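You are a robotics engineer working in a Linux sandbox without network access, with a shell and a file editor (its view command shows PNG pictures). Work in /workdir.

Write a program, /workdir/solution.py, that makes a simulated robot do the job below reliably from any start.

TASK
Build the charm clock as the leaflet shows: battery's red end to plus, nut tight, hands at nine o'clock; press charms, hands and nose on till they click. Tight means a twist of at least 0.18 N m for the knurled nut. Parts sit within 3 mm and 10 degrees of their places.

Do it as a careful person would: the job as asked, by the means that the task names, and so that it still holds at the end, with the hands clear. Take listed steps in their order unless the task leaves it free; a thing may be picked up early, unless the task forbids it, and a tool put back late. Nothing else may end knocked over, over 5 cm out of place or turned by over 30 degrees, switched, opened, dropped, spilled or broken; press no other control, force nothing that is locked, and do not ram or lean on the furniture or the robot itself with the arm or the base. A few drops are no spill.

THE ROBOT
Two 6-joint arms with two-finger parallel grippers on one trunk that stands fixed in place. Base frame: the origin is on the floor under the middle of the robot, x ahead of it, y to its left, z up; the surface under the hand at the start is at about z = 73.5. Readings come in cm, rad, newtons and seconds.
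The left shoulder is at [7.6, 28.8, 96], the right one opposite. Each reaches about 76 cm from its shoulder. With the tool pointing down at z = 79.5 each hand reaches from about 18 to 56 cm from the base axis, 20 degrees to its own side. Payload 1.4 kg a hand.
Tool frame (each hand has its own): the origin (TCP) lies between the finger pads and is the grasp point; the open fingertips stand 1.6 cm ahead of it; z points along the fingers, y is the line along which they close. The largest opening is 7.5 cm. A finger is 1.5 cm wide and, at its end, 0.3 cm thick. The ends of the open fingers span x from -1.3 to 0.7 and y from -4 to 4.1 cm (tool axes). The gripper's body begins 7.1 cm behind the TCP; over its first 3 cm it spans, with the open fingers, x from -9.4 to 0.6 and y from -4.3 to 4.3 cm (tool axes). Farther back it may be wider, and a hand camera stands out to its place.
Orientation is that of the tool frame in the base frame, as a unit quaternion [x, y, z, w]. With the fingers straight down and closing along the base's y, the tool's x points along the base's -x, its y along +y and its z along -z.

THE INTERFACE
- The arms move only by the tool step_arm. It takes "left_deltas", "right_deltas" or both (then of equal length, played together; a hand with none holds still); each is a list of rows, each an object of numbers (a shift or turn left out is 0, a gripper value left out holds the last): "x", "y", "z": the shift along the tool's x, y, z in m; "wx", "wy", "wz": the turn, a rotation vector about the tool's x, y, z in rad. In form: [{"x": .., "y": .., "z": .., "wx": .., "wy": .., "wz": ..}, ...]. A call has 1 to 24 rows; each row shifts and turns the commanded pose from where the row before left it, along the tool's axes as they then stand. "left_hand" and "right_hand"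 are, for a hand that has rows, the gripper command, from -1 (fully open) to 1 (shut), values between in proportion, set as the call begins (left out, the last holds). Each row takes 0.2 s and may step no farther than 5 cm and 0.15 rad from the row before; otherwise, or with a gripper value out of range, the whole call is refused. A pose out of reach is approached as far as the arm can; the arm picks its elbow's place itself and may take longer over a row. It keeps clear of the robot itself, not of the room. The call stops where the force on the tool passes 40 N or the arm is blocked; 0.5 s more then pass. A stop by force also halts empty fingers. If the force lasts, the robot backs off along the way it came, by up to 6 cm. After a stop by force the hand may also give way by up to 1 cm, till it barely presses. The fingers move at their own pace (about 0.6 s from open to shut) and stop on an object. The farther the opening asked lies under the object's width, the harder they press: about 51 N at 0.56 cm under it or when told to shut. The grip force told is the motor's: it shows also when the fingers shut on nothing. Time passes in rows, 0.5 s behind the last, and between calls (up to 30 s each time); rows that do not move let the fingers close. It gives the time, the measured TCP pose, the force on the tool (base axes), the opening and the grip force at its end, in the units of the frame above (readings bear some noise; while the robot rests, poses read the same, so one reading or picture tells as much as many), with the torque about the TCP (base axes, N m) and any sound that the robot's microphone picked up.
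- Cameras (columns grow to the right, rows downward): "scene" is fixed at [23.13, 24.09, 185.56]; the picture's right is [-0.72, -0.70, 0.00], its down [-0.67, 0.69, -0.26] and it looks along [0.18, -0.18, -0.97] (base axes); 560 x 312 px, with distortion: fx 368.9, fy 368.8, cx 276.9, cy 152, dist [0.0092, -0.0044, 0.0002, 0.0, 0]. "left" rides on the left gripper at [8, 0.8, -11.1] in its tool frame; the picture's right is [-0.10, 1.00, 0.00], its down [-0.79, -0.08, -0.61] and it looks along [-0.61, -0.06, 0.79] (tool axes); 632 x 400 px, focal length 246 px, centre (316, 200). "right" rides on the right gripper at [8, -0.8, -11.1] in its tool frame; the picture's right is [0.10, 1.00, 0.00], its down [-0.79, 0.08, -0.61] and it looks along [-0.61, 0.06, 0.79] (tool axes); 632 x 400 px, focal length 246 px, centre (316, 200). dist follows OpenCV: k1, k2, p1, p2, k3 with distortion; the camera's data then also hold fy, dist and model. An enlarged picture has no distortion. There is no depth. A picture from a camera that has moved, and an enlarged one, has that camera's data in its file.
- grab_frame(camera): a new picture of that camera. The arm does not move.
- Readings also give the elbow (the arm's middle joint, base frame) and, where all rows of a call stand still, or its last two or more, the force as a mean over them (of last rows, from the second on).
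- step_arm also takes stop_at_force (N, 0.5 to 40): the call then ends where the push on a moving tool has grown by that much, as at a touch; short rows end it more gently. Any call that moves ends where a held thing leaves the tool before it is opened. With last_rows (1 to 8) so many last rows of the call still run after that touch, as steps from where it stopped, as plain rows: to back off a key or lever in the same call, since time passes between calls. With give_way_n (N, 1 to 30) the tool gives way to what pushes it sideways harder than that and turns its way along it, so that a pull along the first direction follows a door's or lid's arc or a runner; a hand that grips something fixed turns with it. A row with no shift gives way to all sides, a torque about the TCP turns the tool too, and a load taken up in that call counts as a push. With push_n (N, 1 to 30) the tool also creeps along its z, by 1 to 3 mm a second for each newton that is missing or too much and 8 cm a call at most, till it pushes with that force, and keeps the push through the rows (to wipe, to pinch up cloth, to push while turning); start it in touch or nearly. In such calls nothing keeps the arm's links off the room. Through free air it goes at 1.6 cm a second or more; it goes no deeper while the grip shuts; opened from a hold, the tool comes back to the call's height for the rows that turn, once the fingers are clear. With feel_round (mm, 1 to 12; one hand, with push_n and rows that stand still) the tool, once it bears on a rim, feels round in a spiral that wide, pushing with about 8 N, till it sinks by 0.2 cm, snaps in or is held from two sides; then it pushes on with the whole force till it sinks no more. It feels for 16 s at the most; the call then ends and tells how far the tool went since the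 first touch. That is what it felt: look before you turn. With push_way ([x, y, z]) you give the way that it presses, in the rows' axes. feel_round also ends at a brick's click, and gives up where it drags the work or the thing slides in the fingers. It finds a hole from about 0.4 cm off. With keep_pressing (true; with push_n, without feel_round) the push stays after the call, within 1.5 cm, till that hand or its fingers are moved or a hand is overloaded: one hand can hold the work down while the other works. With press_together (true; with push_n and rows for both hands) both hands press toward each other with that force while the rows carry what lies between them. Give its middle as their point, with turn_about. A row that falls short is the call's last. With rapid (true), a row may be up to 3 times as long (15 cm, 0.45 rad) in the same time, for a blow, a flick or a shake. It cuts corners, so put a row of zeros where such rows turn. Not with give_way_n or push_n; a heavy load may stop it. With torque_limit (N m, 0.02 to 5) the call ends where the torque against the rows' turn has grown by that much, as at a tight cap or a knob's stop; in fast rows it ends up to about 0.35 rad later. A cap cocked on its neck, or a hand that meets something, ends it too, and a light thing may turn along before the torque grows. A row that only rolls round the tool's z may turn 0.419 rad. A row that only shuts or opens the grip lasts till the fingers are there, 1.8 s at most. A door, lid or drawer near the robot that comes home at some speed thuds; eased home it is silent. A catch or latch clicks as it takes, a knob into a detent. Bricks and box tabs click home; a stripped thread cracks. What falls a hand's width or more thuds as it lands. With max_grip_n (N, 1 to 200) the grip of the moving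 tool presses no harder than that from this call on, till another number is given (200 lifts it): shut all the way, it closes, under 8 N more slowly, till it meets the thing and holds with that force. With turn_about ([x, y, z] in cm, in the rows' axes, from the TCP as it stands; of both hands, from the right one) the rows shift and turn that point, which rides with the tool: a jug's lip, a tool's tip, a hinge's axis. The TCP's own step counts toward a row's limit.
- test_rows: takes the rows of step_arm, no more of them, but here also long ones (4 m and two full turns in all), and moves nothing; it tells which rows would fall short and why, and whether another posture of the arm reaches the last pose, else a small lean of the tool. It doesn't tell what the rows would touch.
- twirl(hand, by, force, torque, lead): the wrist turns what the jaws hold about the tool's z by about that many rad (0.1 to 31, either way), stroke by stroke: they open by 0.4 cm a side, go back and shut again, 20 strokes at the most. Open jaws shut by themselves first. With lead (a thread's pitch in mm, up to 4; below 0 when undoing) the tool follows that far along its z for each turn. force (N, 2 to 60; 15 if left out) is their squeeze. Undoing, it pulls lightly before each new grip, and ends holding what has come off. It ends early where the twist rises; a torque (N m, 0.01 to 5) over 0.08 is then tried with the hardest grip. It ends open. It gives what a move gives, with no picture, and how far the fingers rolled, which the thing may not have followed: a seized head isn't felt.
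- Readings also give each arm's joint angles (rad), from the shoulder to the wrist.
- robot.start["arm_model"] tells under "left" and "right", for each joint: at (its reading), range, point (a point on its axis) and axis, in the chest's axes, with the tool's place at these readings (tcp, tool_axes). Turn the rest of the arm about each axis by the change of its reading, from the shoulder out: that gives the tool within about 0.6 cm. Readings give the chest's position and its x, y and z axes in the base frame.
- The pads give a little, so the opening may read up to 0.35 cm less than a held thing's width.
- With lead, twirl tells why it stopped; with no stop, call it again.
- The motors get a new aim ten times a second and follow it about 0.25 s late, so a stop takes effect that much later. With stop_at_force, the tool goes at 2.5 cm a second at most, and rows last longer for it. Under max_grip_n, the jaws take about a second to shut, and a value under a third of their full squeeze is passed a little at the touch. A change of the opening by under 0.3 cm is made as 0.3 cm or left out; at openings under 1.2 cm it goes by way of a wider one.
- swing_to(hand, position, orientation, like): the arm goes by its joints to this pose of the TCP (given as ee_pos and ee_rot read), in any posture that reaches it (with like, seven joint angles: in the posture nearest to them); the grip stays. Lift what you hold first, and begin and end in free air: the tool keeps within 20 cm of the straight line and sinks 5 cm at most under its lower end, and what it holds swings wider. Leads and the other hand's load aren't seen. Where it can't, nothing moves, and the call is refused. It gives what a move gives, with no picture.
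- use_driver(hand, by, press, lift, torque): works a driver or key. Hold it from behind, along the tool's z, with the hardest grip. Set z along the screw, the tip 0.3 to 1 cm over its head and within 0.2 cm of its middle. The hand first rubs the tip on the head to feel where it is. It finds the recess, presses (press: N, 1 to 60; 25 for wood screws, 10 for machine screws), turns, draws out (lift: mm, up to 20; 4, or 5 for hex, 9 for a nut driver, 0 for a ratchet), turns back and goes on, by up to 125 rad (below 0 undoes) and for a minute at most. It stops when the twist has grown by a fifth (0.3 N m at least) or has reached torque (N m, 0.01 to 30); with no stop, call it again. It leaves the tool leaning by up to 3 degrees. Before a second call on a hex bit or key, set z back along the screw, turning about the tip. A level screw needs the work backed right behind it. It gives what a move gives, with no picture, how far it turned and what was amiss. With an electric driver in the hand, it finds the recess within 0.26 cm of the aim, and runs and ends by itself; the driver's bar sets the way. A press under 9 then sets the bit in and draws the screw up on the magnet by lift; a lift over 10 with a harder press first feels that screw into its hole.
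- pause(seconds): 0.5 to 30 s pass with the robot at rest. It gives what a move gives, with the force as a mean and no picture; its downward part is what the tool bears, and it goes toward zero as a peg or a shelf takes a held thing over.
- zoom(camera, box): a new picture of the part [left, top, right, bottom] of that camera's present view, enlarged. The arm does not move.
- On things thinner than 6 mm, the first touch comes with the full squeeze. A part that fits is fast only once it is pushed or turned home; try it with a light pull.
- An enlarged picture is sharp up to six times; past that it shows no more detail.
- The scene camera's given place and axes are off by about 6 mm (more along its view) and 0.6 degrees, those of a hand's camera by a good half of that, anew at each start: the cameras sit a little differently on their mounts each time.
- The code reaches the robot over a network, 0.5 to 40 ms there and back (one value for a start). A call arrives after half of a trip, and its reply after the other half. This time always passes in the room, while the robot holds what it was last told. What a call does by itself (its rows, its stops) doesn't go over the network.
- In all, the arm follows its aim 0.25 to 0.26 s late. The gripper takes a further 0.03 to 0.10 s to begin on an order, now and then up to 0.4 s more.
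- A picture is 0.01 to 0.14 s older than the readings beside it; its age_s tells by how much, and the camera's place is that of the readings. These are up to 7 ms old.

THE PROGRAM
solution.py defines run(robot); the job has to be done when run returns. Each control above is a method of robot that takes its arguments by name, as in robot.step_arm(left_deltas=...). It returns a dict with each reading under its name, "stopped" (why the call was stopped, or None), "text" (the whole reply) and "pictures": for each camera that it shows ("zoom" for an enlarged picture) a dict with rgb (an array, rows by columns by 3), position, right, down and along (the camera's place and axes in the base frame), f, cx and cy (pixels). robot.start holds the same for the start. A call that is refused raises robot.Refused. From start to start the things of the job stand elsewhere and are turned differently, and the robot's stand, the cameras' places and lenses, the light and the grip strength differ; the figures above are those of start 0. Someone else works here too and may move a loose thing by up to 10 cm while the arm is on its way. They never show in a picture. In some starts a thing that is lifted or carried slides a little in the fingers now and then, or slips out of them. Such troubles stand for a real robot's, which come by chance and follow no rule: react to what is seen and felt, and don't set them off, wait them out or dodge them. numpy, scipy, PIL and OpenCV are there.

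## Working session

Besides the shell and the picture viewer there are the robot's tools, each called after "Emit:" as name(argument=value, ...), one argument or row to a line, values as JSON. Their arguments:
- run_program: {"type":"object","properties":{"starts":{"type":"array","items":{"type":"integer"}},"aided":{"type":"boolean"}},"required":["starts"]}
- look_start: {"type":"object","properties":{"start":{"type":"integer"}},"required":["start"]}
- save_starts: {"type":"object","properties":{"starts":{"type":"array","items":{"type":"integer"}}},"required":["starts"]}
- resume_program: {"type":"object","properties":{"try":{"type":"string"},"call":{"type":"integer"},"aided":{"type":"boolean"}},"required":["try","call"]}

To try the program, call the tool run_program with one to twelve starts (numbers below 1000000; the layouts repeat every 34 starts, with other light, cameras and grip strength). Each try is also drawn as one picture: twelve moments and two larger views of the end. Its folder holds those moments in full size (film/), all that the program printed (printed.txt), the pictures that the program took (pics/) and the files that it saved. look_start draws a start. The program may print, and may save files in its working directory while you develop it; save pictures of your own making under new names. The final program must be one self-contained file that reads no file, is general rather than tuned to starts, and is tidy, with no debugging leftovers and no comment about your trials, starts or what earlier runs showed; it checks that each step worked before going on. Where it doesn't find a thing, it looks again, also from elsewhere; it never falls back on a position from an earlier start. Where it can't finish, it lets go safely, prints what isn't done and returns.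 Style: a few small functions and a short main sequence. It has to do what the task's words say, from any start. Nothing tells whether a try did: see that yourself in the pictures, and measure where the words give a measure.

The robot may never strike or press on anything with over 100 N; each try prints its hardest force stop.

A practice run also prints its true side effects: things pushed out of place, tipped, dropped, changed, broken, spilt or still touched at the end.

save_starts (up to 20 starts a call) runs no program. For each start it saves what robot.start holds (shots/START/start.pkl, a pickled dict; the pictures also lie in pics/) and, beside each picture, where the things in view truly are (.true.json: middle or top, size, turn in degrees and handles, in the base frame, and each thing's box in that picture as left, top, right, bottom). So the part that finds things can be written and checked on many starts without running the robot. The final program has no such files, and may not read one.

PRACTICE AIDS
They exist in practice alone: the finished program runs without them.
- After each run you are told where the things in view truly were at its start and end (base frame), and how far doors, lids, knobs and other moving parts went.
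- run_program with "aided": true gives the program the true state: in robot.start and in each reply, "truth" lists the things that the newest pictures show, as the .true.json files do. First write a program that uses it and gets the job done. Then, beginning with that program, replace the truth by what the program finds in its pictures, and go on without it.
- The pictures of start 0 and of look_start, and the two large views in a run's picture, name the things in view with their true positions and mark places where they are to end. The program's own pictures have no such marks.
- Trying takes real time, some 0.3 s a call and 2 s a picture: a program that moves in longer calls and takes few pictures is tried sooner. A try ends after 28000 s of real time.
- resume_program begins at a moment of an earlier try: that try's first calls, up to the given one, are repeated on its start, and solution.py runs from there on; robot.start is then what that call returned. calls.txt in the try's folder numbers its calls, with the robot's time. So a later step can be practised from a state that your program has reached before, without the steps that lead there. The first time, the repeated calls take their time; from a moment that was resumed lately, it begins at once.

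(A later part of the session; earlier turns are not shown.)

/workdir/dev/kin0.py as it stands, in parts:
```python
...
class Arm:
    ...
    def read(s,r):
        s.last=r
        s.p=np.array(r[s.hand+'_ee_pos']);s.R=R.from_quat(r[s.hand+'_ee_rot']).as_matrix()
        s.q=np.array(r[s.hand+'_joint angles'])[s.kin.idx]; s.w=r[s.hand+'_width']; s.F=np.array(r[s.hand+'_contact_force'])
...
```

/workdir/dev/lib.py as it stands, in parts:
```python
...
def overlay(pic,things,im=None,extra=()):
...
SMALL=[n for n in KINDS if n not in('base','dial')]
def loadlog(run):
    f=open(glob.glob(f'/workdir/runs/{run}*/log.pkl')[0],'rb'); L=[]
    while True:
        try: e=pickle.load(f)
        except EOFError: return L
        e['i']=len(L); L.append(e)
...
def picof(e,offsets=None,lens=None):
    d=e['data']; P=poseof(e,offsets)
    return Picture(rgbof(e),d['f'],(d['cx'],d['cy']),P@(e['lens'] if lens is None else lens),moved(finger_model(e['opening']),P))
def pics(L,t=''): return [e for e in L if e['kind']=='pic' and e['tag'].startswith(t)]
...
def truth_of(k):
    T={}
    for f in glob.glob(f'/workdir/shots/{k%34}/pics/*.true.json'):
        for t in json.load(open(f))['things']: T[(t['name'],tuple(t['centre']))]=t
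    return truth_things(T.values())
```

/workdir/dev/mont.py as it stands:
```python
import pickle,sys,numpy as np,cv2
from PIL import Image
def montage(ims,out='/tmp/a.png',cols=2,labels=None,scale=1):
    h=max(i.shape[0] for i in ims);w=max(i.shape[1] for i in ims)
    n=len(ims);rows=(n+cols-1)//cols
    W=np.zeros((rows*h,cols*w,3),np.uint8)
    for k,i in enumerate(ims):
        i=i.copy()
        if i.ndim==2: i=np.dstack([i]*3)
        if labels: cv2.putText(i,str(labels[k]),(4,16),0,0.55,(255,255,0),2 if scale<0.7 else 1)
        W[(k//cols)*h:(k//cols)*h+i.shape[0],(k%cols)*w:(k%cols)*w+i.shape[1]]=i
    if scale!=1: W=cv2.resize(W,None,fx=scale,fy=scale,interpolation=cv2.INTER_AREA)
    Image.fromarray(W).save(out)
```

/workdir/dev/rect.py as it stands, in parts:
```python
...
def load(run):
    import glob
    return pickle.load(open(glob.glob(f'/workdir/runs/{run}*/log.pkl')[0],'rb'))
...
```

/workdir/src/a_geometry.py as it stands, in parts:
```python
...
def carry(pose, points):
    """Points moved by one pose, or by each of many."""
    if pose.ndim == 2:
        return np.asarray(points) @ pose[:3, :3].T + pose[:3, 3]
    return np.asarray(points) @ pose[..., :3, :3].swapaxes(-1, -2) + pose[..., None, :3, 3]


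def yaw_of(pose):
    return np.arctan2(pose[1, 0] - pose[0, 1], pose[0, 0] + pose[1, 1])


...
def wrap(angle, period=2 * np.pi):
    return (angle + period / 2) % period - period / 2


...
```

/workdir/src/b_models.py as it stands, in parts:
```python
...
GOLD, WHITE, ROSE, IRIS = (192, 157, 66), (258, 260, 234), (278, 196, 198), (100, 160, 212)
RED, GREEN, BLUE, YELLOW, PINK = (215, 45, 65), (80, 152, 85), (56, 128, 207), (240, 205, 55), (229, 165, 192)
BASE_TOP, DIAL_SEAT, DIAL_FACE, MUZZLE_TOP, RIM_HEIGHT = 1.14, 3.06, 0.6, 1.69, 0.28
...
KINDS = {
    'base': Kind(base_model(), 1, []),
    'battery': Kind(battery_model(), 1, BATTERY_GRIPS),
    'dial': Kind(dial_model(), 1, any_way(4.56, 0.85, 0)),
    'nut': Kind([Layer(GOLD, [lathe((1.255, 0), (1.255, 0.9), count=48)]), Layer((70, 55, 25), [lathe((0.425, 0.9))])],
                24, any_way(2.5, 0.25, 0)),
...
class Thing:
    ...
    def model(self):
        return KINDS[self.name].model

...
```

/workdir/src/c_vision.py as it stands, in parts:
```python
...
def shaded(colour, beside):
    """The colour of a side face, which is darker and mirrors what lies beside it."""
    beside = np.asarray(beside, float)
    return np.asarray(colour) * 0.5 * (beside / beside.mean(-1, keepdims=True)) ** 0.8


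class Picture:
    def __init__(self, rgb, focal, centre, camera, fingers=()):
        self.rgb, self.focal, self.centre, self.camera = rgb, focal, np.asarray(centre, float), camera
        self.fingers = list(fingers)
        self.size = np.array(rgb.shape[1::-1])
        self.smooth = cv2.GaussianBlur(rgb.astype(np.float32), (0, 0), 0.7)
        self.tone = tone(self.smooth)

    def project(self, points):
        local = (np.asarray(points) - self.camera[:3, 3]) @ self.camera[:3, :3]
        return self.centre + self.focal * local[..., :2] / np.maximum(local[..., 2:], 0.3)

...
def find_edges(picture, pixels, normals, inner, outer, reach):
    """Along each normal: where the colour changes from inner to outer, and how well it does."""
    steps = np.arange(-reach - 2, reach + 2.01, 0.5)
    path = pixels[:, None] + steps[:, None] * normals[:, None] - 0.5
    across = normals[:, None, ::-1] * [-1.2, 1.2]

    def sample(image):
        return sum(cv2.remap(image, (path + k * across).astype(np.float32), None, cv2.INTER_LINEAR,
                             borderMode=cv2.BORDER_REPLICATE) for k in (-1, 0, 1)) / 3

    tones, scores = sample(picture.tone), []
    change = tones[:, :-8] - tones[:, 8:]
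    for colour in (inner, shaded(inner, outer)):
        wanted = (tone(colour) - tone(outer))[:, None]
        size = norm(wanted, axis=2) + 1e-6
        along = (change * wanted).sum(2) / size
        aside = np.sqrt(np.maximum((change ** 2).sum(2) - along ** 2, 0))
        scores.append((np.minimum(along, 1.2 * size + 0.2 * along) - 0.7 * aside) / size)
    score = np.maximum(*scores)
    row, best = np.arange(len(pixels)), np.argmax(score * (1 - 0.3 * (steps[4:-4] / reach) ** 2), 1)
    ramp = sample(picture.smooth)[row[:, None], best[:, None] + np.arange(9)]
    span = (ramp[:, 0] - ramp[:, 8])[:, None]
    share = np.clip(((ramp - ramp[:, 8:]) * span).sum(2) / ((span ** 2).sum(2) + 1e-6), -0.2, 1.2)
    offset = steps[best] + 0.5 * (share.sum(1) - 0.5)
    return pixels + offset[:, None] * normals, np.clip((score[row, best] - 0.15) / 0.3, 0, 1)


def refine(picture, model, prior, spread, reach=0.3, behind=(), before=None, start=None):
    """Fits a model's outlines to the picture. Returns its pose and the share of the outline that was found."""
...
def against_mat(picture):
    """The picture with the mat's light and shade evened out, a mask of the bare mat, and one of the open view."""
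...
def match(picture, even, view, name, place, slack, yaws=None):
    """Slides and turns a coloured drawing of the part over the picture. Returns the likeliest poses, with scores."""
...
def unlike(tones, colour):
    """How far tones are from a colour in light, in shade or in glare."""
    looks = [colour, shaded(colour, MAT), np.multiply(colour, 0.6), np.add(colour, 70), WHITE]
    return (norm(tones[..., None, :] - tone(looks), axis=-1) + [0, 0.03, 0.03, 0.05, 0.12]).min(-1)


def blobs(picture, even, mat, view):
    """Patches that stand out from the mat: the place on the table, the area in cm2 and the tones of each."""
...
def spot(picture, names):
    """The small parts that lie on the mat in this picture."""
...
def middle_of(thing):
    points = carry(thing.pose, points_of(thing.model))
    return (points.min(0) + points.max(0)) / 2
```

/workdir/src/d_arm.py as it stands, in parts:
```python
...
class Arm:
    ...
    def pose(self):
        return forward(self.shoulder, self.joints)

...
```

```bash
cd /workdir; cat dev/dbg.py dev/lib.py dev/mk.sh dev/e5.py dev/pfit2.py; ls runs
```

```text
import pickle, sys, time
LOG = []
TAG = ['']
def tag(t): TAG[0] = t
def log(kind, arm, **kw):
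    e = dict(kind=kind, tag=TAG[0], side=arm.side, reading=arm.reading, offsets=arm.offsets, pose=arm.pose, lens=arm.lens, opening=arm.opening, **kw)
    if kind == 'pic':
        d = dict(kw['data']); d['rgb'] = cv2.imencode('.png', d['rgb'][..., ::-1])[1]; e['data'] = d
    else:
        e['reply'] = {k: v for k, v in arm.reply.items() if k != 'pictures'}
    with open('log.pkl', 'ab') as f: pickle.dump(e, f)
    LOG.append(1)
np.set_printoptions(precision=2, suppress=True, linewidth=170)
def log_text(*a):
    with open('text.txt', 'a') as f: print(f'[{len(LOG)}]', *[round(float(x), 2) if isinstance(x, (float, np.floating)) else x for x in a], file=f)
import glob,pickle,json,sys,time
src=''.join(open(f).read() for f in sorted(glob.glob('/workdir/src/[a-y]_*.py')))
exec(compile(src,'src','exec'))
from mont import montage
np.set_printoptions(precision=2,suppress=True,linewidth=170)
def mkpic(d,cam=None,fingers=()): return Picture(d['rgb'],d['f'],(d['cx'],d['cy']),camera_pose(d) if cam is None else cam,fingers)
def overlay(pic,things,im=None,extra=()):
    im=pic.rgb.copy() if im is None else im
    for t in things:
        L=t.layers if isinstance(t,Thing) else t
        P=outline_samples(pic,L,range(len(L)))[0]
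        for u in pic.project(P).astype(int): im[u[1],u[0]]=(0,0,255)
        if isinstance(t,Thing):
            u=pic.project(t.pose[:3,3]).astype(int); cv2.putText(im,f'{t.name} {t.score:.2f}',(int(u[0])-20,int(u[1])-12),0,0.35,(255,255,0))
    return im
SMALL=[n for n in KINDS if n not in('base','dial')]
def loadlog(run):
    f=open(glob.glob(f'/workdir/runs/{run}*/log.pkl')[0],'rb'); L=[]
    while True:
        try: e=pickle.load(f)
        except EOFError: return L
        e['i']=len(L); L.append(e)
def rgbof(e): return np.ascontiguousarray(cv2.imdecode(e['data']['rgb'],1)[...,::-1])
def poseof(e,offsets=None): return e['pose'] if 'pose' in e else forward(SHOULDERS[e['side']],e['reading']+(e['offsets'] if offsets is None else offsets))
def picof(e,offsets=None,lens=None):
    d=e['data']; P=poseof(e,offsets)
    return Picture(rgbof(e),d['f'],(d['cx'],d['cy']),P@(e['lens'] if lens is None else lens),moved(finger_model(e['opening']),P))
def pics(L,t=''): return [e for e in L if e['kind']=='pic' and e['tag'].startswith(t)]
def log(*a,**k): pass
def tag(t): pass
def log_text(*a): print(*[round(float(x), 2) if isinstance(x, (float, np.floating)) else x for x in a])
import re
NAMES={'bear face dial':'dial','clock battery':'battery','knurled nut':'nut','pink heart charm':'heart','gold star charm':'star','hour hand':'hour hand','minute hand':'minute hand'}
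def truth_things(lst):
    out=[]
    for t in lst:
        n=NAMES.get(t['name'],t['name'].replace(' charm',''))
        if 'nose' in n: n='nose'
        if n not in KINDS: continue
        yaw=np.radians(t['yaw']+(90 if n=='hour hand' else 0)); P=points_of(KINDS[n].model); mid=(P.min(0)+P.max(0))/2
        out.append(Thing(n,flat(*t['centre'][:2],t['foot_top_z'][0],yaw)@shift(-mid[0],-mid[1],0),1))
    return out
def truth_of(k):
    T={}
    for f in glob.glob(f'/workdir/shots/{k%34}/pics/*.true.json'):
        for t in json.load(open(f))['things']: T[(t['name'],tuple(t['centre']))]=t
    return truth_things(T.values())
#!/bin/bash
cd /workdir; cat src/[a-y]_*.py dev/dbg.py "$@" > solution.py; python -m py_compile solution.py
def run(robot):
    arms=[Arm(robot,'left'),Arm(robot,'right')]
    arms[1].park()
    base=find_base(arms[0])
    for arm in arms:
        calibrate(arm,base,arm is arms[0])
        for P in LOOKOUTS[arm.side]:
            arm.travel(P)
            tag('tile')
            for u in (0,158,316): arm.look(box=[u,0,u+316,200])
        if arm.side=='left':
            arm.travel(shift(base.pose[0,3]+4,base.pose[1,3]-5,90)@pointing(0,0.7)); tag('leaflet'); arm.look(box=[250,90,450,210])
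        arm.park()
    pickle.dump(base.pose,open('base.pkl','wb'))
from lib import *
def pfit(make,p,keys,sets,reaches=(6,4,3,3),psig=0.3,verbose=True):
    """sets: list of dict(pics=[(picture,behind,before,arg)], pose, spread); make(p,arg)->model.  Samples tied to the model by nearest hull segment."""
    p=dict(p);p0=np.array([p[k] for k in keys]);ns=len(sets)
    x=np.r_[np.zeros(6*ns),p0];x0=x.copy();sig=np.r_[np.concatenate([s['spread'] for s in sets]),np.ones(len(keys))*psig]
    for reach in reaches:
        M=[]
        for n,s in enumerate(sets):
            T=s['pose']@twist(x[6*n:6*n+6])
            for pic,behind,before,arg in s['pics']:
                model=make(p,arg); own=range(len(behind),len(behind)+len(model))
                pts,N,ci,co=outline_samples(pic,list(behind)+moved(model,T)+list(before),own)
                if len(pts)<5: continue
                E,w=find_edges(pic,pic.project(pts),N,ci,co,reach)
                # derivative of the samples by the parameters: same silhouettes segments
                loc=carry(inv(T),pts); allp=points_of(model); A=[];B=[];off=0
                for l in model:
                    for pc in l.pieces:
                        if l.traced:
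                            h=cv2.convexHull(pic.project(carry(T,pc)).astype(np.float32),returnPoints=False)[:,0]+off; A+=list(h);B+=list(np.roll(h,-1))
                        off+=len(pc)
                A=np.array(A);B=np.array(B);d=allp[B]-allp[A]
                t=np.clip(((loc[:,None]-allp[A])*d).sum(2)/((d*d).sum(1)+1e-12),0,1); j=norm(allp[A]+t[...,None]*d-loc[:,None],axis=2).argmin(1); t=t[np.arange(len(j)),j][:,None]
                D=[]
                for k in keys:
                    dp=(points_of(make(dict(p,**{k:p[k]+1e-3}),arg))-allp)/1e-3; D.append(dp[A[j]]*(1-t)+dp[B[j]]*t)
                M.append((n,pic,loc,np.array(D).reshape(len(keys),len(loc),3),N,E,w))
        pc=x[6*ns:].copy()
        for it in range(4):
            H=np.diag(1/sig**2);g=(x-x0)/sig**2;R=[];W=[];W0=[]
            c=max(0.6,reach/3*0.7**it)
            for n,pic,loc,D,N,E,w0 in M:
                idx=np.r_[6*n:6*n+6,6*ns:len(x)]
                def res(v): return ((pic.project(carry(sets[n]['pose']@twist(v[:6]),loc+np.tensordot(v[6:]-pc,D,1)))-E)*N).sum(1)
                v=x[idx];r=res(v);J=np.stack([(res(v+1e-4*e)-r)/1e-4 for e in np.eye(len(v))],1)
                w=w0/(1+(r/c)**2)**2/(3*c)**2
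                H[np.ix_(idx,idx)]+=J.T@(J*w[:,None]); g[idx]+=J.T@(w*r); R+=list(r);W+=list(w);W0+=list(w0)
            x=x-np.linalg.solve(H,g)
        p.update(zip(keys,x[6*ns:]))
    R,W,W0=map(np.array,(R,W,W0));sd=np.sqrt(np.diag(np.linalg.inv(H)))[6*ns:]
    if verbose: print('rms',np.sqrt(np.average(R**2,weights=W)).round(3),'inl',(W0*(abs(R)<1.5)).mean().round(2),' '.join(f'{k}={p[k]:.3f}'+('?' if s>0.02 else '') for k,s in zip(keys,sd)))
    return p,[x[6*n:6*n+6] for n in range(ns)]
002_start1
003_start0
004_start0
005_start0
006_start0
007_start0
008_start1
009_start2
010_start0
010_start1
010_start2
010_start3
011_start11
011_start14
011_start17
011_start2
011_start5
011_start8
```

View /workdir/start0/pics/000_scene.png

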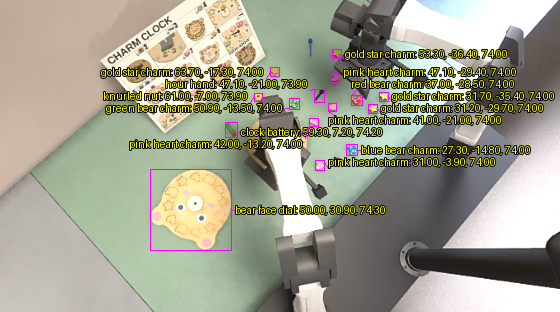

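```bash
cd /workdir/dev; cat > t3.py <<'EOF'
from lib import *
for run,k in (('011_start2',2),('011_start8',8),('011_start11',11),('011_start14',14),('011_start17',17)):
    L=loadlog(run); T=truth_of(k); ims=[]; F=[]
    t0=time.time()
    for e in pics(L,'tile'):
        p=picof(e); f=spot(p,SMALL); F+=f; ims.append(overlay(p,f))
    print(run,time.time()-t0,len(F))
    pickle.dump([(t.name,t.pose,t.score,t.rank) for t in F],open(f'/tmp/F{k}.pkl','wb'))
    G=[]
    for t in sorted(F,key=lambda t:-t.rank):
        for g in G:
            if norm((middle_of(t)-middle_of(g[0]))[:2])<2: g.append(t);break
        else: G.append([t])
    for g in G:
        t=g[0]; near=min(T,key=lambda u:norm(middle_of(u)-middle_of(t))); d=middle_of(t)-middle_of(near)
        print(f'{t.name:12s}',middle_of(t)[:2],(near.name,d,round(np.degrees(wrap(yaw_of(t.pose)-yaw_of(near.pose),2*np.pi/KINDS[t.name].symmetry)))) if norm(d)<2.5 else None,[(u.name if u.name!=t.name else '',round(u.score,2),round(u.rank,2),round(np.degrees(wrap(yaw_of(t.pose)-yaw_of(u.pose),2*np.pi/KINDS[t.name].symmetry)))) for u in g])
    cv2.imwrite(f'/tmp/tiles{k}.png',np.vstack([np.hstack(ims[i:i+3]) for i in range(0,len(ims),3)])[...,::-1])
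EOF
python t3.py
```

```text
011_start2 21.348438024520874 54
star         [ 39.84 -39.67] ('star', array([-2.21, -1.01, -0.05]), 0) [('', 0.99, 1.52, 0), ('', 0.99, 1.52, 0)]
star         [ 43.23 -22.57] ('star', array([-1.79, -0.91, -0.1 ]), 0) [('', 0.99, 1.5, 0), ('', 0.97, 1.48, -1), ('', 0.99, 1.48, 0), ('', 0.96, 1.45, -1), ('', 1.0, 1.45, 0)]
nut          [62.94 -7.16] ('nut', array([-1.66, -0.36, -0.06]), 0) [('', 0.99, 1.46, 0)]
heart        [ 53.06 -26.58] ('heart', array([-2.07, -0.32,  0.03]), -6) [('', 1.0, 1.45, 0), ('', 1.0, 1.43, -4), ('', 0.95, 1.39, -3)]
heart        [ 36.58 -10.32] ('heart', array([-2.15, -0.86,  0.03]), 2) [('', 0.94, 1.44, 0), ('', 0.94, 1.42, 1), ('', 0.93, 1.41, 7), ('', 0.9, 1.41, 1), ('', 0.82, 1.36, 2), ('', 0.81, 1.35, 2)]
heart        [ 37.01 -20.59] ('heart', array([-1.95, -0.31,  0.  ]), -3) [('', 0.97, 1.44, 0), ('', 0.97, 1.35, -2), ('', 0.97, 1.34, -2), ('', 1.0, 1.25, 96), ('', 0.77, 1.23, -3), ('', 0.77, 0.91, -122)]
red bear     [ 38.85 -28.54] ('red bear', array([-2.14, -0.93, -0.04]), 0) [('', 0.98, 1.41, 0), ('', 0.98, 1.4, 0), ('', 0.91, 1.28, -1)]
heart        [28.47 -0.97] ('heart', array([-1.78, -0.27,  0.03]), 0) [('', 0.89, 1.4, 0), ('', 0.86, 1.27, -1), ('', 0.78, 1.27, -2), ('', 1.0, 1.2, -1), ('', 0.63, 1.13, -1)]
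hour hand    [ 50.42 -21.64] ('hour hand', array([-1.98, -0.26,  0.02]), -2) [('', 0.98, 1.39, 0), ('', 0.98, 1.38, -2), ('', 0.96, 1.34, -2)]
minute hand  [ 60.5  -30.19] None [('', 0.99, 1.38, 0)]
star         [ 26.94 -26.69] ('star', array([-2.12, -0.85,  0.01]), 0) [('', 0.98, 1.37, 0), ('', 0.96, 1.35, 0)]
green bear   [ 50.85 -12.56] ('green bear', array([-1.86, -0.38, -0.  ]), 0) [('', 0.99, 1.32, 0), ('', 0.85, 1.14, 2), ('', 0.81, 1.1, 2)]
blue bear    [ 31.22 -11.87] ('blue bear', array([-1.9 , -0.26, -0.03]), 0) [('', 0.95, 1.32, 0), ('', 0.92, 1.25, 0), ('', 0.88, 1.21, 0), ('', 0.82, 0.94, 2)]
battery      [59.21 18.54] ('battery', array([-1.39, -0.46, -0.11]), -1) [('', 0.85, 1.27, 0), ('', 0.85, 1.26, 0), ('', 0.83, 1.19, -1), ('', 0.78, 1.12, 0)]
nose         [ 58.3  -15.87] None [('', 0.83, 1.21, 0), ('', 0.82, 1.2, 0)]
yellow bear  [ 33.45 -41.24] ('yellow bear', array([-2.23, -0.91, -0.02]), 0) [('', 0.85, 1.16, 0), ('', 0.82, 1.14, 0)]
battery      [55.1  13.45] None [('', 0.67, 1.02, 0)]
green bear   [ 47.98 -14.38] None [('', 0.67, 0.92, 0)]
011_start8 20.86056923866272 63
heart        [ 40.95 -17.43] ('heart', array([ 0.96,  0.59, -0.07]), 0) [('', 0.99, 1.6, 0), ('', 0.87, 1.49, 0), ('', 0.97, 1.48, -5), ('', 0.93, 1.44, -5), ('', 0.88, 1.23, 4), ('', 0.83, 1.12, -5)]
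star         [ 58.27 -35.02] ('star', array([ 1.47,  0.69, -0.02]), 1) [('', 1.0, 1.57, 0), ('', 1.0, 1.57, 0), ('', 0.99, 1.29, 1), ('', 0.97, 1.27, 1)]
star         [ 42.38 -37.39] ('star', array([ 1.26,  0.49, -0.03]), 1) [('', 0.99, 1.54, 0), ('', 0.99, 1.54, 0), ('', 0.99, 1.54, 0), ('', 0.99, 1.54, 0)]
star         [ 53.49 -26.52] ('star', array([ 1.13,  0.74, -0.05]), 1) [('', 0.99, 1.53, 0), ('', 0.98, 1.53, 0), ('', 0.96, 1.5, 0), ('', 0.95, 1.48, 0), ('', 0.99, 1.47, 0)]
heart        [ 47.42 -12.7 ] ('heart', array([0.83, 0.69, 0.01]), 1) [('', 0.9, 1.52, 0), ('', 0.81, 1.45, 0), ('', 0.78, 1.11, 1)]
nut          [68.52 -5.29] ('nut', array([ 0.92,  1.01, -0.06]), 1) [('', 1.0, 1.51, 0), ('', 1.0, 1.5, 0), ('', 0.99, 1.44, 0), ('', 0.99, 1.25, 0)]
star         [ 41.8  -26.54] ('star', array([ 1.08,  0.52, -0.06]), 1) [('', 1.0, 1.5, 0), ('', 1.0, 1.48, 0), ('', 0.97, 1.47, 0), ('', 0.96, 1.42, 0), ('', 0.94, 1.37, 1)]
battery      [61.41  8.83] ('battery', array([0.41, 0.43, 0.13]), 1) [('', 0.97, 1.43, 0), ('', 0.8, 1.25, 1), ('', 0.79, 1.24, 0)]
red bear     [ 46.76 -27.48] ('red bear', array([ 1.09,  0.58, -0.07]), 0) [('', 0.99, 1.42, 0), ('', 0.99, 1.42, 0), ('', 0.96, 1.08, -1)]
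hour hand    [ 63.3  -11.92] ('hour hand', array([0.91, 0.81, 0.02]), 2) [('', 1.0, 1.41, 0), ('', 1.0, 1.41, 0), ('', 0.97, 1.35, 3)]
heart        [ 52.94 -15.45] ('heart', array([0.88, 0.77, 0.04]), 2) [('', 0.81, 1.36, 0), ('', 0.76, 1.36, 0), ('', 0.76, 1.35, 0), ('', 0.78, 1.34, 0), ('', 0.8, 1.16, 5)]
heart        [ 60.83 -27.22] ('heart', array([1.34, 0.8 , 0.04]), 2) [('', 0.89, 1.31, 0), ('', 0.86, 1.29, 0)]
blue bear    [ 32.06 -22.17] ('blue bear', array([ 0.96,  0.51, -0.04]), 0) [('', 0.95, 1.31, 0), ('', 0.93, 1.2, 1), ('', 0.82, 1.11, 0)]
green bear   [61.86 -2.93] ('green bear', array([ 0.74,  0.75, -0.01]), 1) [('', 0.92, 1.29, 0), ('', 0.91, 1.27, 0), ('', 0.84, 1.12, 1)]
nose         [50.56 14.71] None [('', 0.84, 1.29, 0), ('', 0.84, 1.28, 0), ('', 0.72, 1.19, 0), ('', 0.7, 1.16, 0), ('', 0.65, 1.13, 0)]
yellow bear  [ 31.63 -35.3 ] ('yellow bear', array([ 1.25,  0.52, -0.04]), 2) [('', 0.9, 1.19, 0), ('', 0.89, 1.17, 2)]
minute hand  [ 64.19 -19.2 ] None [('', 1.0, 1.16, 0), ('', 0.96, 1.14, 0), ('', 0.94, 1.03, 0)]
011_start11 21.545852184295654 39
nut          [62.12 -3.5 ] ('nut', array([-0.58, -2.1 , -0.07]), -4) [('', 1.0, 1.55, 0), ('', 0.98, 1.53, 0), ('', 0.96, 1.4, 0)]
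hour hand    [ 65.   -20.79] ('hour hand', array([-0.98, -1.98,  0.06]), -1) [('', 1.0, 1.52, 0), ('', 0.83, 1.05, 1), ('', 0.83, 1.05, -5)]
star         [ 52.05 -16.93] ('star', array([-0.71, -1.68, -0.05]), -1) [('', 0.99, 1.51, 0), ('', 0.98, 1.49, 0), ('', 0.95, 1.48, 0), ('', 0.95, 1.48, 0)]
heart        [ 37.75 -32.21] ('heart', array([-1.22, -1.51,  0.03]), -1) [('', 0.96, 1.46, 0), ('', 0.93, 1.42, 0)]
heart        [ 43.26 -16.8 ] ('heart', array([-0.12, -1.02,  0.03]), -1) [('', 0.94, 1.45, 0), ('', 0.94, 1.45, 0), ('', 0.93, 1.41, 0), ('', 0.88, 1.37, 1)]
heart        [ 30.86 -10.95] ('heart', array([-0.77, -1.29,  0.02]), -1) [('', 0.82, 1.41, 0), ('', 0.81, 1.41, 0), ('', 0.83, 1.1, 0)]
red bear     [ 54.9  -24.84] ('red bear', array([-0.21, -1.24, -0.01]), 0) [('', 0.99, 1.41, 0), ('', 0.9, 1.29, 1), ('', 0.87, 1.27, 0)]
heart        [ 39.48 -23.95] ('heart', array([-1.08, -1.48,  0.03]), -1) [('', 0.9, 1.37, 0), ('', 0.84, 1.35, 2), ('', 0.83, 1.3, 0)]
battery      [46.03 13.52] ('battery', array([ 0.03, -1.18, -0.02]), -1) [('', 0.96, 1.36, 0), ('', 0.94, 1.34, 0), ('', 0.79, 1.18, 0), ('', 0.79, 1.17, 0)]
green bear   [ 59.4  -15.16] ('green bear', array([-0.73, -1.84,  0.03]), 0) [('', 0.96, 1.36, 0), ('', 0.97, 1.36, 0)]
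blue bear    [ 28.44 -19.43] ('blue bear', array([-0.97, -1.21, -0.02]), -1) [('', 0.99, 1.3, 0), ('', 0.98, 1.27, 0)]
minute hand  [ 67.44 -30.78] None [('', 0.99, 1.24, 0), ('', 0.99, 1.23, 0)]
star         [ 48.28 -26.79] ('star', array([-0.35, -1.15,  0.04]), -1) [('', 0.82, 1.18, 0)]
nose         [61.41 12.68] None [('', 0.64, 1.16, 0), ('', 0.67, 1.15, 0), ('', 0.67, 1.15, 0)]
011_start14 16.832321405410767 67
star         [ 56.51 -36.91] ('star', array([ 0.73,  0.1 , -0.03]), 1) [('', 1.0, 1.55, 0), ('', 1.0, 1.53, 0), ('', 0.97, 1.52, 0), ('', 0.99, 1.52, 0)]
nut          [64.28 -1.77] ('nut', array([ 0.48,  0.53, -0.07]), -4) [('', 1.0, 1.53, 0), ('', 1.0, 1.5, 0), ('', 1.0, 1.5, 0), ('', 1.0, 1.5, 0)]
star         [ 59.52 -30.64] ('star', array([ 0.57,  0.3 , -0.03]), 0) [('', 0.99, 1.52, 0), ('', 0.98, 1.51, 0)]
star         [ 56.43 -21.4 ] ('star', array([ 0.47,  0.23, -0.07]), 0) [('', 0.98, 1.51, 0), ('', 0.98, 1.51, 1), ('', 0.97, 1.4, 0), ('', 0.92, 1.38, 1)]
star         [ 42.84 -24.98] ('star', array([ 0.56,  0.18, -0.01]), 0) [('', 0.97, 1.5, 0), ('', 0.97, 1.5, 0), ('', 0.97, 1.47, 0), ('', 0.96, 1.46, 0)]
heart        [ 40.41 -18.33] ('heart', array([ 0.49,  0.21, -0.05]), 0) [('', 0.97, 1.49, 0), ('', 0.97, 1.49, 0), ('', 0.91, 1.38, 1), ('', 0.87, 1.34, 1), ('', 1.0, 1.33, 0), ('', 0.85, 1.32, 1)]
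heart        [ 48.8  -23.08] ('heart', array([0.31, 0.55, 0.01]), -2) [('', 0.97, 1.43, 0), ('', 0.93, 1.38, -6), ('', 0.9, 1.35, -6)]
heart        [ 38.01 -12.09] ('heart', array([0.31, 0.37, 0.  ]), -5) [('', 0.94, 1.41, 0), ('', 0.89, 1.37, -7), ('', 0.83, 1.34, -7), ('', 0.77, 1.31, -6), ('', 0.79, 1.31, -7), ('', 0.75, 1.3, -6)]
heart        [ 54.31 -28.18] ('heart', array([0.57, 0.06, 0.06]), 1) [('', 0.97, 1.41, 0), ('', 0.96, 1.39, 0), ('', 0.93, 1.35, 2), ('', 0.83, 1.25, 3), ('', 0.89, 1.16, 5)]
red bear     [ 34.59 -28.78] ('red bear', array([ 0.49,  0.21, -0.07]), 1) [('', 0.98, 1.4, 0), ('', 0.97, 1.39, 0), ('', 0.94, 1.32, 0), ('', 0.96, 1.3, 0), ('', 0.96, 1.29, 0)]
hour hand    [ 65.05 -12.6 ] ('hour hand', array([0.27, 0.28, 0.  ]), 1) [('', 1.0, 1.36, 0), ('', 0.99, 1.36, 0), ('', 0.98, 1.34, 2)]
battery      [64.38  3.57] ('battery', array([0.18, 0.27, 0.  ]), 0) [('', 0.86, 1.34, 0), ('', 0.78, 1.21, 0), ('', 0.78, 1.2, 0)]
green bear   [ 57.41 -13.68] ('green bear', array([ 0.48,  0.74, -0.01]), 0) [('', 0.94, 1.31, 0), ('', 0.97, 1.21, 1), ('', 0.9, 1.21, 0), ('', 0.95, 1.19, 1), ('', 0.88, 1.18, 0)]
blue bear    [ 49.95 -17.1 ] ('blue bear', array([ 0.34,  0.49, -0.04]), -1) [('', 0.92, 1.3, 0), ('', 0.91, 1.3, -1), ('', 0.89, 1.27, -1), ('', 0.88, 1.21, -1), ('', 0.88, 1.21, -1)]
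nose         [ 63.49 -17.31] None [('', 0.75, 1.21, 0), ('', 0.75, 1.2, 0), ('', 0.66, 1.17, 0)]
minute hand  [ 69.65 -23.7 ] None [('', 0.99, 1.17, 0), ('', 0.99, 1.15, 0), ('', 0.84, 0.96, 2)]
yellow bear  [ 29.76 -37.94] ('yellow bear', array([ 0.58,  0.09, -0.09]), 0) [('', 0.79, 1.13, 0), ('', 0.78, 1.12, 0)]
011_start17 22.21695637702942 69
heart        [ 43.63 -23.68] ('heart', array([-0.49,  0.36, -0.02]), 1) [('', 0.99, 1.56, 0), ('', 0.96, 1.53, 0), ('', 0.96, 1.38, -1), ('', 0.96, 1.37, -1), ('', 0.93, 1.34, 0)]
heart        [ 50.66 -12.09] ('heart', array([-0.81,  0.52,  0.03]), 5) [('', 0.93, 1.54, 0), ('', 0.94, 1.54, 0), ('', 0.97, 1.52, 3), ('', 0.8, 1.41, 4), ('', 0.77, 1.39, 4), ('', 0.87, 1.27, 8)]
star         [ 54.72 -30.05] ('star', array([-0.4 ,  0.46, -0.05]), 1) [('', 0.99, 1.54, 0), ('', 0.99, 1.54, 0), ('', 1.0, 1.52, 0), ('', 0.89, 1.19, 0), ('', 0.86, 1.17, 1)]
nut          [64.34  4.46] ('nut', array([-0.96,  0.96, -0.04]), 5) [('', 1.0, 1.54, 0), ('', 1.0, 1.54, 0), ('', 1.0, 1.48, 0)]
star         [ 48.61 -19.38] ('star', array([-0.67,  0.8 , -0.03]), 1) [('', 1.0, 1.54, 0), ('', 0.97, 1.48, 0), ('', 0.98, 1.48, 0), ('', 0.96, 1.27, 0), ('', 0.96, 1.27, 0)]
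star         [ 54.97 -17.01] ('star', array([-0.64,  0.59, -0.04]), 1) [('', 0.99, 1.54, 0), ('', 0.99, 1.53, 0), ('', 0.98, 1.53, 0), ('', 0.95, 1.49, 0), ('', 0.93, 1.47, 0), ('', 0.97, 1.42, 0)]
star         [ 34.83 -33.43] ('star', array([-0.43,  0.4 , -0.04]), 1) [('', 0.99, 1.51, 0), ('', 0.99, 1.51, 0), ('', 0.95, 1.2, 1), ('', 0.93, 1.18, 0)]
heart        [ 44.3  -14.02] ('heart', array([-0.76,  0.68,  0.02]), 0) [('', 0.94, 1.5, 0), ('', 0.85, 1.48, -1), ('', 0.82, 1.43, -1), ('', 0.79, 1.16, -118), ('', 0.71, 1.09, -118)]
hour hand    [ 65.78 -14.38] ('hour hand', array([-0.8 ,  1.1 ,  0.01]), 0) [('', 0.99, 1.45, 0), ('', 0.99, 1.44, 0), ('', 0.98, 1.42, 0)]
red bear     [ 48.62 -28.41] ('red bear', array([-0.37,  0.42, -0.08]), 1) [('', 0.98, 1.44, 0), ('', 0.98, 1.43, 0), ('', 0.91, 1.23, 0)]
heart        [58.99 -8.31] ('heart', array([-0.77,  0.39,  0.06]), 0) [('', 0.84, 1.43, 0), ('', 0.81, 1.4, 0), ('', 0.78, 1.33, 3)]
battery      [65.41 15.43] ('battery', array([-1.09,  0.93, -0.01]), 1) [('', 0.91, 1.37, 0), ('', 0.91, 1.36, 0), ('', 0.72, 1.02, -1)]
blue bear    [ 33.8  -10.05] ('blue bear', array([-0.73,  0.23, -0.03]), 0) [('', 0.97, 1.37, 0), ('', 0.96, 1.3, 0), ('', 0.96, 1.3, 0), ('', 0.91, 1.28, 0), ('', 0.9, 1.07, -1), ('', 0.89, 1.05, -1)]
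green bear   [64.24 -5.57] ('green bear', array([-0.87,  1.03, -0.  ]), 0) [('', 0.96, 1.34, 0), ('', 0.97, 1.29, 0), ('', 0.95, 1.26, 0)]
yellow bear  [ 30.94 -39.02] ('yellow bear', array([-0.38,  0.26, -0.07]), 0) [('', 0.91, 1.3, 0), ('', 0.9, 1.28, 0)]
minute hand  [ 61.38 -25.14] None [('', 0.98, 1.25, 0), ('', 0.99, 1.25, 0), ('', 0.98, 1.2, 1)]
nose         [68.95  3.58] None [('', 0.72, 1.15, 0), ('', 0.72, 1.14, 0), ('', 0.65, 1.13, 0), ('', 0.65, 1.13, 0)]
```

```bash
cd /workdir/dev; python - <<'EOF'
from lib import *
im=cv2.imread('/tmp/tiles11.png'); print(im.shape); h=im.shape[0]//2
cv2.imwrite('/tmp/a.png',cv2.resize(im[h:],None,fx=0.8,fy=0.8,interpolation=cv2.INTER_AREA))
for t in truth_of(11): print(t.name,middle_of(t))
EOF
```

```text
(2400, 1896, 3)
dial [50.04 32.9  74.34]
battery [46.  14.7 74.2]
nut [62.7  -1.4  73.95]
red bear [ 55.11 -23.6   74.07]
heart [31.62 -9.66 74.08]
star [ 52.76 -15.26  74.06]
yellow bear [ 37.91 -36.39  74.07]
star [ 48.63 -25.64  74.06]
heart [ 38.98 -30.7   74.08]
blue bear [ 29.41 -18.22  74.07]
heart [ 40.55 -22.47  74.08]
star [ 18.17 -15.54  74.06]
green bear [ 60.12 -13.33  74.07]
star [ 45.66 -45.26  74.06]
heart [ 43.38 -15.79  74.08]
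hour hand [ 65.98 -18.81  73.9 ]
```

View /tmp/a.png

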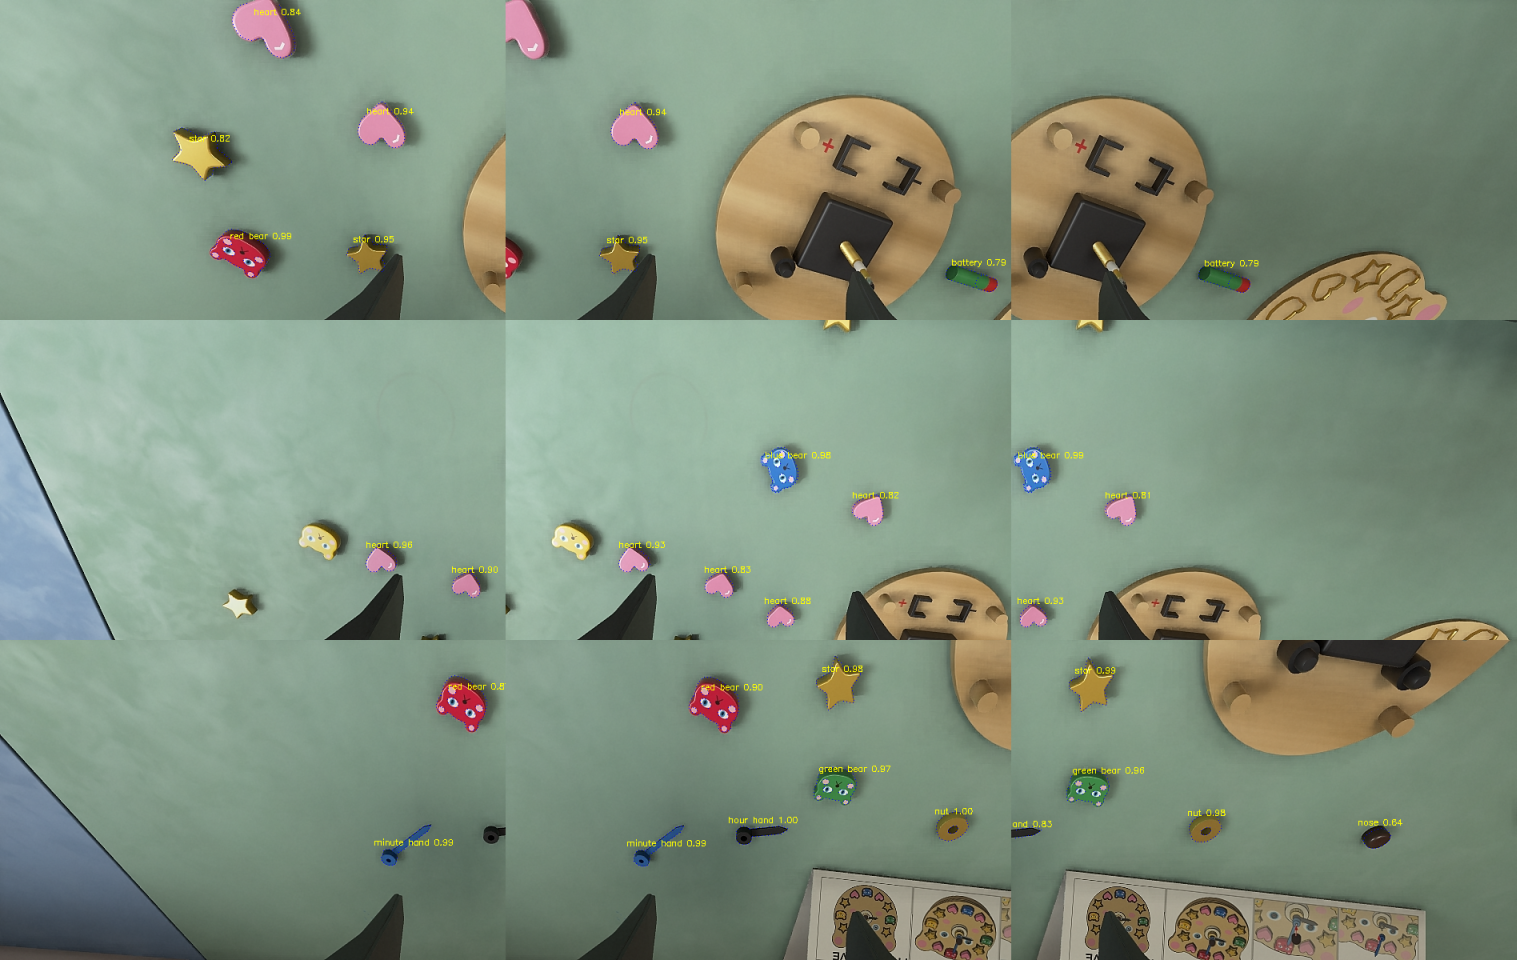

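```bash
cd /workdir/dev; cat > t3.py <<'EOF'
from lib import *
L=loadlog('011_start11'); e=pics(L,'tile')[12]; p=picof(e)
even,mat,view=against_mat(p)
for place,area,tones in blobs(p,even,mat,view):
    if 1<area<30:
        u=p.project(place+[0,0,1.1]).astype(int)
        print(place,area,even[u[1],u[0]],p.rgb[u[1],u[0]])
        for name in ('star','yellow bear','heart'):
            g=match(p,even,view,name,place,0.8)
            print('  ',name,np.mean(unlike(tones,KINDS[name].model[0].colour)<0.3).round(2),[round(t.score,2) for t in g],[round(refine(p,t.model,t.pose,(0.3,0.3,0.4,.01,.01,.15),0.2)[1],2) for t in g])
# colours of tops
for run,k in (('011_start2',2),('011_start8',8),('011_start14',14),('011_start17',17)):
    L=loadlog(run); F=pickle.load(open(f'/tmp/F{k}.pkl','rb'))
    T=[Thing(n,P) for n,P,s,r in F if n=='yellow bear'][:1]
    for e in pics(L,'tile'):
        p=picof(e)
        for t in T:
            u=p.project(carry(t.pose,[0,0.7,1.1])).astype(int)
            if (u>5).all() and (u<p.size-5).all(): print(run,e['side'],against_mat(p)[0][u[1],u[0]],p.rgb[u[1],u[0]])
EOF
python t3.py; cat /workdir/shots/11/pics/000_scene.true.json | python -c "
import json,sys
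for t in json.load(sys.stdin)['things']: print(t)" | cut -c1-260
```

```text
[ 36.37 -37.26  73.5 ] 11.997853422886918 [235.07 221.22 130.36] [222 209 128]
   star 0.62 [0.19] [0.24]
   yellow bear 0.32 [0.06, 0.0] [0.43, 0.16]
   heart 0.28 [-0.07, -0.07, -0.09, -0.09] [0.07, 0.02, 0.06, 0.05]
[ 37.73 -31.78  73.5 ] 7.86926653142923 [242.16 164.08 189.53] [211 144 175]
   star 0.03 [-0.19] [0.0]
   yellow bear 0.03 [-0.14, -0.16, -0.18] [0.0, 0.0, 0.0]
   heart 0.84 [0.5, 0.45] [0.96, 0.61]
[ 39.53 -23.45  73.5 ] 7.479581513493161 [248.54 156.55 184.67] [207 132 162]
   star 0.01 [-0.2] [0.0]
   yellow bear 0.01 [-0.17, -0.17, -0.18, -0.18] [0.0, 0.02, 0.0, 0.0]
   heart 0.99 [0.48, 0.42, 0.39] [0.9, 0.57, 0.38]
[ 43.97 -46.38  73.5 ] 8.059561312271715 [238.02 244.21 212.49] [227 233 210]
   star 0.61 [0.16] [0.62]
   yellow bear 0.46 [-0.09, -0.09, -0.09, -0.11] [0.12, 0.12, 0.12, 0.11]
   heart 0.52 [0.02, 0.02, 0.01] [0.08, 0.05, 0.04]
{'name': 'bear face dial', 'centre': [49.2, 32.1, 74.3], 'size': [21.4, 21.3, 1.7], 'yaw': -13.0, 'tilt': 0, 'foot_top_z': [73.5, 75.2], 'box': [131, 174, 206, 250]}
{'name': 'clock battery', 'centre': [46.0, 14.7, 74.2], 'size': [4.9, 1.4, 1.4], 'yaw': 90.0, 'tilt': 0, 'foot_top_z': [73.5, 74.9], 'box': [211, 167, 224, 180]}
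{'name': 'knurled nut', 'centre': [62.7, -1.4, 73.9], 'size': [2.6, 2.5, 0.9], 'yaw': -101.0, 'tilt': 0, 'foot_top_z': [73.5, 74.4], 'box': [210, 103, 219, 110]}
{'name': 'red bear charm', 'centre': [55.0, -23.5, 74.0], 'size': [3.2, 2.6, 1.1], 'yaw': -115.0, 'tilt': 0, 'foot_top_z': [73.5, 74.6], 'box': [269, 71, 279, 80]}
{'name': 'pink heart charm', 'centre': [31.5, -9.5, 74.0], 'size': [2.8, 2.4, 1.1], 'yaw': -108.0, 'tilt': 0, 'foot_top_z': [73.5, 74.6], 'box': [293, 144, 302, 152]}
{'name': 'gold star charm', 'centre': [52.6, -15.2, 74.0], 'size': [2.9, 2.8, 1.1], 'yaw': 112.0, 'tilt': 0, 'foot_top_z': [73.5, 74.6], 'box': [259, 93, 267, 101]}
{'name': 'yellow bear charm', 'centre': [37.8, -36.3, 74.0], 'size': [3.2, 2.6, 1.1], 'yaw': -114.0, 'tilt': 0, 'foot_top_z': [73.5, 74.6], 'box': [329, 76, 340, 86]}
{'name': 'gold star charm', 'centre': [48.6, -25.6, 74.0], 'size': [2.9, 2.8, 1.1], 'yaw': -6.0, 'tilt': 0, 'foot_top_z': [73.5, 74.6], 'box': [288, 78, 297, 86]}
{'name': 'pink heart charm', 'centre': [38.9, -30.8, 74.0], 'size': [2.8, 2.4, 1.1], 'yaw': -79.0, 'tilt': 0, 'foot_top_z': [73.5, 74.6], 'box': [318, 86, 325, 94]}
{'name': 'blue bear charm', 'centre': [29.3, -18.1, 74.0], 'size': [3.2, 2.6, 1.1], 'yaw': -150.0, 'tilt': 0, 'foot_top_z': [73.5, 74.6], 'box': [315, 130, 325, 139]}
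{'name': 'pink heart charm', 'centre': [40.5, -22.4, 74.0], 'size': [2.8, 2.4, 1.1], 'yaw': -98.0, 'tilt': 0, 'foot_top_z': [73.5, 74.6], 'box': [298, 99, 306, 108]}
{'name': 'gold star charm', 'centre': [18.4, -15.6, 74.0], 'size': [2.9, 2.8, 1.1], 'yaw': -124.0, 'tilt': 0, 'foot_top_z': [73.5, 74.6], 'box': [335, 157, 343, 166]}
{'name': 'green bear charm', 'centre': [60.1, -13.3, 74.0], 'size': [3.2, 2.6, 1.1], 'yaw': -93.0, 'tilt': 0, 'foot_top_z': [73.5, 74.6], 'box': [238, 81, 248, 92]}
{'name': 'gold star charm', 'centre': [45.5, -45.2, 74.0], 'size': [2.9, 2.8, 1.1], 'yaw': 112.0, 'tilt': 0, 'foot_top_z': [73.5, 74.6], 'box': [330, 45, 339, 54]}
{'name': 'pink heart charm', 'centre': [43.3, -15.9, 74.0], 'size': [2.8, 2.4, 1.1], 'yaw': -78.0, 'tilt': 0, 'foot_top_z': [73.5, 74.6], 'box': [280, 108, 288, 116]}
{'name': 'hour hand', 'centre': [65.8, -18.8, 73.9], 'size': [4.9, 1.5, 0.8], 'yaw': -76.0, 'tilt': 0, 'foot_top_z': [73.5, 74.3], 'box': [239, 59, 247, 72]}Traceback (most recent call last):
  File "/workdir/dev/t3.py", line 7, in <module>
    print(place,area,even[u[1],u[0]],p.rgb[u[1],u[0]])
                     ~~~~^^^^^^^^^^^
IndexError: index 400 is out of bounds for axis 0 with size 400
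```

```bash
cd /workdir/dev; cat > t3.py <<'EOF'
from lib import *
for run,k in (('011_start2',2),('011_start8',8),('011_start14',14),('011_start17',17)):
    L=loadlog(run); F=pickle.load(open(f'/tmp/F{k}.pkl','rb'))
    T=[Thing(n,P) for n,P,s,r in F if n=='yellow bear'][:1]
    for e in pics(L,'tile')[9:]:
        p=picof(e)
        for t in T:
            u=p.project(carry(t.pose,[0,0.7,1.1])).astype(int)
            if (u>5).all() and (u<p.size-5).all(): print(run,e['side'],against_mat(p)[0][u[1],u[0]],p.rgb[u[1],u[0]])
# base positions
import json
for k in range(20):
    T={t.name:t for t in truth_of(k)}
    if 'dial' in T: print(k,'dial',T['dial'].pose[:2,3],round(np.degrees(yaw_of(T['dial'].pose))),'battery',T['battery'].pose[:2,3] if 'battery' in T else None,round(np.degrees(yaw_of(T['battery'].pose))) if 'battery' in T else None)
EOF
python t3.py; cat ../runs/011_start2/calls.txt | head -5; ls ../runs/011_start2
```

```text
011_start2 right [281.03 214.97   0.29] [200 159   0]
011_start2 right [288.19 220.16   0.49] [191 152   0]
011_start8 right [291.24 225.4    1.58] [218 159   1]
011_start8 right [290.99 225.99   4.43] [202 149   3]
011_start14 right [274.37 212.14  27.84] [192 143  18]
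011_start14 right [278.13 216.25  30.46] [207 155  24]
011_start17 right [272.84 223.45  34.63] [222 184  28]
011_start17 right [275.32 226.44  33.37] [230 190  27]
0 dial [50.01 30.86] 17 battery [59.3  7.2] 167
1 dial [46.47 41.07] -49 battery [70.  21.7] -96
2 dial [37.54 32.99] 82 battery [60.6 19. ] -11
3 dial [39.24 40.38] 64 battery [62.7 23.1] -101
4 dial [43.08 31.26] -33 battery [64.2 29.3] 135
5 dial [44.02 30.64] 159 battery [69.5 20.6] 121
6 dial [51.1  36.36] -6 battery [57.8 14.8] -92
7 dial [51.64 49.22] 116 battery [62.3 25.7] 124
8 dial [42.03 31.47] 39 battery [61.   8.4] 150
9 dial [40.66 32.19] -78 battery [65.5 18.1] -157
10 dial [29.94 36.42] 115 battery [58.2 24.6] 118
11 dial [49.19 32.06] -13 battery [46.  14.7] 90
12 dial [33.54 38.09] 72 battery [61.6 11.9] 165
13 dial [49.54 49.31] 106 battery [67.5 31.6] -6
14 dial [43.22 29.56] 31 battery [64.2  3.3] 172
15 dial [36.83 48.84] 143 battery [61.2 31.9] 171
16 dial [32.44 37.7 ] 89 battery [55.9 26.4] -109
17 dial [44.97 33.17] -39 battery [66.5 14.5] 98
18 dial [53.56 29.92] -112 battery [61.2  6.5] -43
19 dial [41.66 34.9 ] -96 battery [65.7 16.2] -153
1 3.2 s step_arm
2 5.0 s step_arm
3 5.0 s grab_frame
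4 7.9 s step_arm
5 9.0 s step_arm
base.pkl
calls.txt
film
film.png
log.pkl
pics
printed.txt
solution.py
text.txt
```

```bash
cd /workdir; python - <<'EOF'
import re
def sub(f,a,b,n=1):
    s=open(f).read(); assert a in s,(f,a); open(f,'w').write(s.replace(a,b) if n==0 else s.replace(a,b,n))
sub('src/b_models.py','(240, 205, 55)','(275, 218, 35)')
sub('src/c_vision.py','''class Picture:''','''def glaring(colour):
    return 0.6 * np.asarray(colour) + 0.4 * np.array(WHITE)


class Picture:''')
sub('src/c_vision.py','for colour in (inner, shaded(inner, outer)):','for colour in (inner, shaded(inner, outer), glaring(inner)):')
sub('src/c_vision.py','score = np.maximum(*scores)','score = np.max(scores, 0)')
sub('src/c_vision.py','np.add(colour, 70), WHITE]','glaring(colour), WHITE]')
EOF
cd dev; cat > t3.py <<'EOF'
from lib import *
for run,k in (('011_start2',2),('011_start8',8),('011_start11',11),('011_start14',14),('011_start17',17)):
    L=loadlog(run); T=truth_of(k); ims=[]; F=[]
    for e in pics(L,'tile'):
        p=picof(e); f=spot(p,SMALL); F+=f
    G=[]
    for t in sorted(F,key=lambda t:-t.rank):
        for g in G:
            if norm((middle_of(t)-middle_of(g[0]))[:2])<2: g.append(t);break
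        else: G.append([t])
    print(run,len(F),len(G),[(g[0].name,round(g[0].rank,2),len(g)) for g in G if g[0].rank<1.3],'wrong',[(u.name,g[0].name,round(u.rank,2)) for g in G for u in g if u.name!=g[0].name or abs(wrap(yaw_of(g[0].pose)-yaw_of(u.pose),2*np.pi/KINDS[u.name].symmetry))>0.3])
EOF
python t3.py
```

```text
011_start2 54 18 [('hour hand', 1.26, 3), ('battery', 1.21, 4), ('yellow bear', 1.21, 2), ('nose', 1.12, 2), ('battery', 0.98, 1), ('green bear', 0.95, 1)] wrong [('heart', 'heart', 0.92)]
011_start8 61 17 [('blue bear', 1.28, 3), ('green bear', 1.27, 3), ('yellow bear', 1.24, 2), ('heart', 1.22, 2), ('minute hand', 1.21, 3)] wrong []
011_start11 43 15 [('battery', 1.3, 4), ('blue bear', 1.29, 2), ('minute hand', 1.25, 2), ('star', 1.24, 1), ('heart', 1.22, 3), ('heart', 1.19, 3), ('nose', 1.17, 3), ('star', 0.95, 1)] wrong []
011_start14 69 17 [('minute hand', 1.25, 3), ('yellow bear', 1.18, 2)] wrong []
011_start17 69 17 [('yellow bear', 1.12, 2)] wrong [('heart', 'heart', 1.07), ('heart', 'heart', 1.04)]
```

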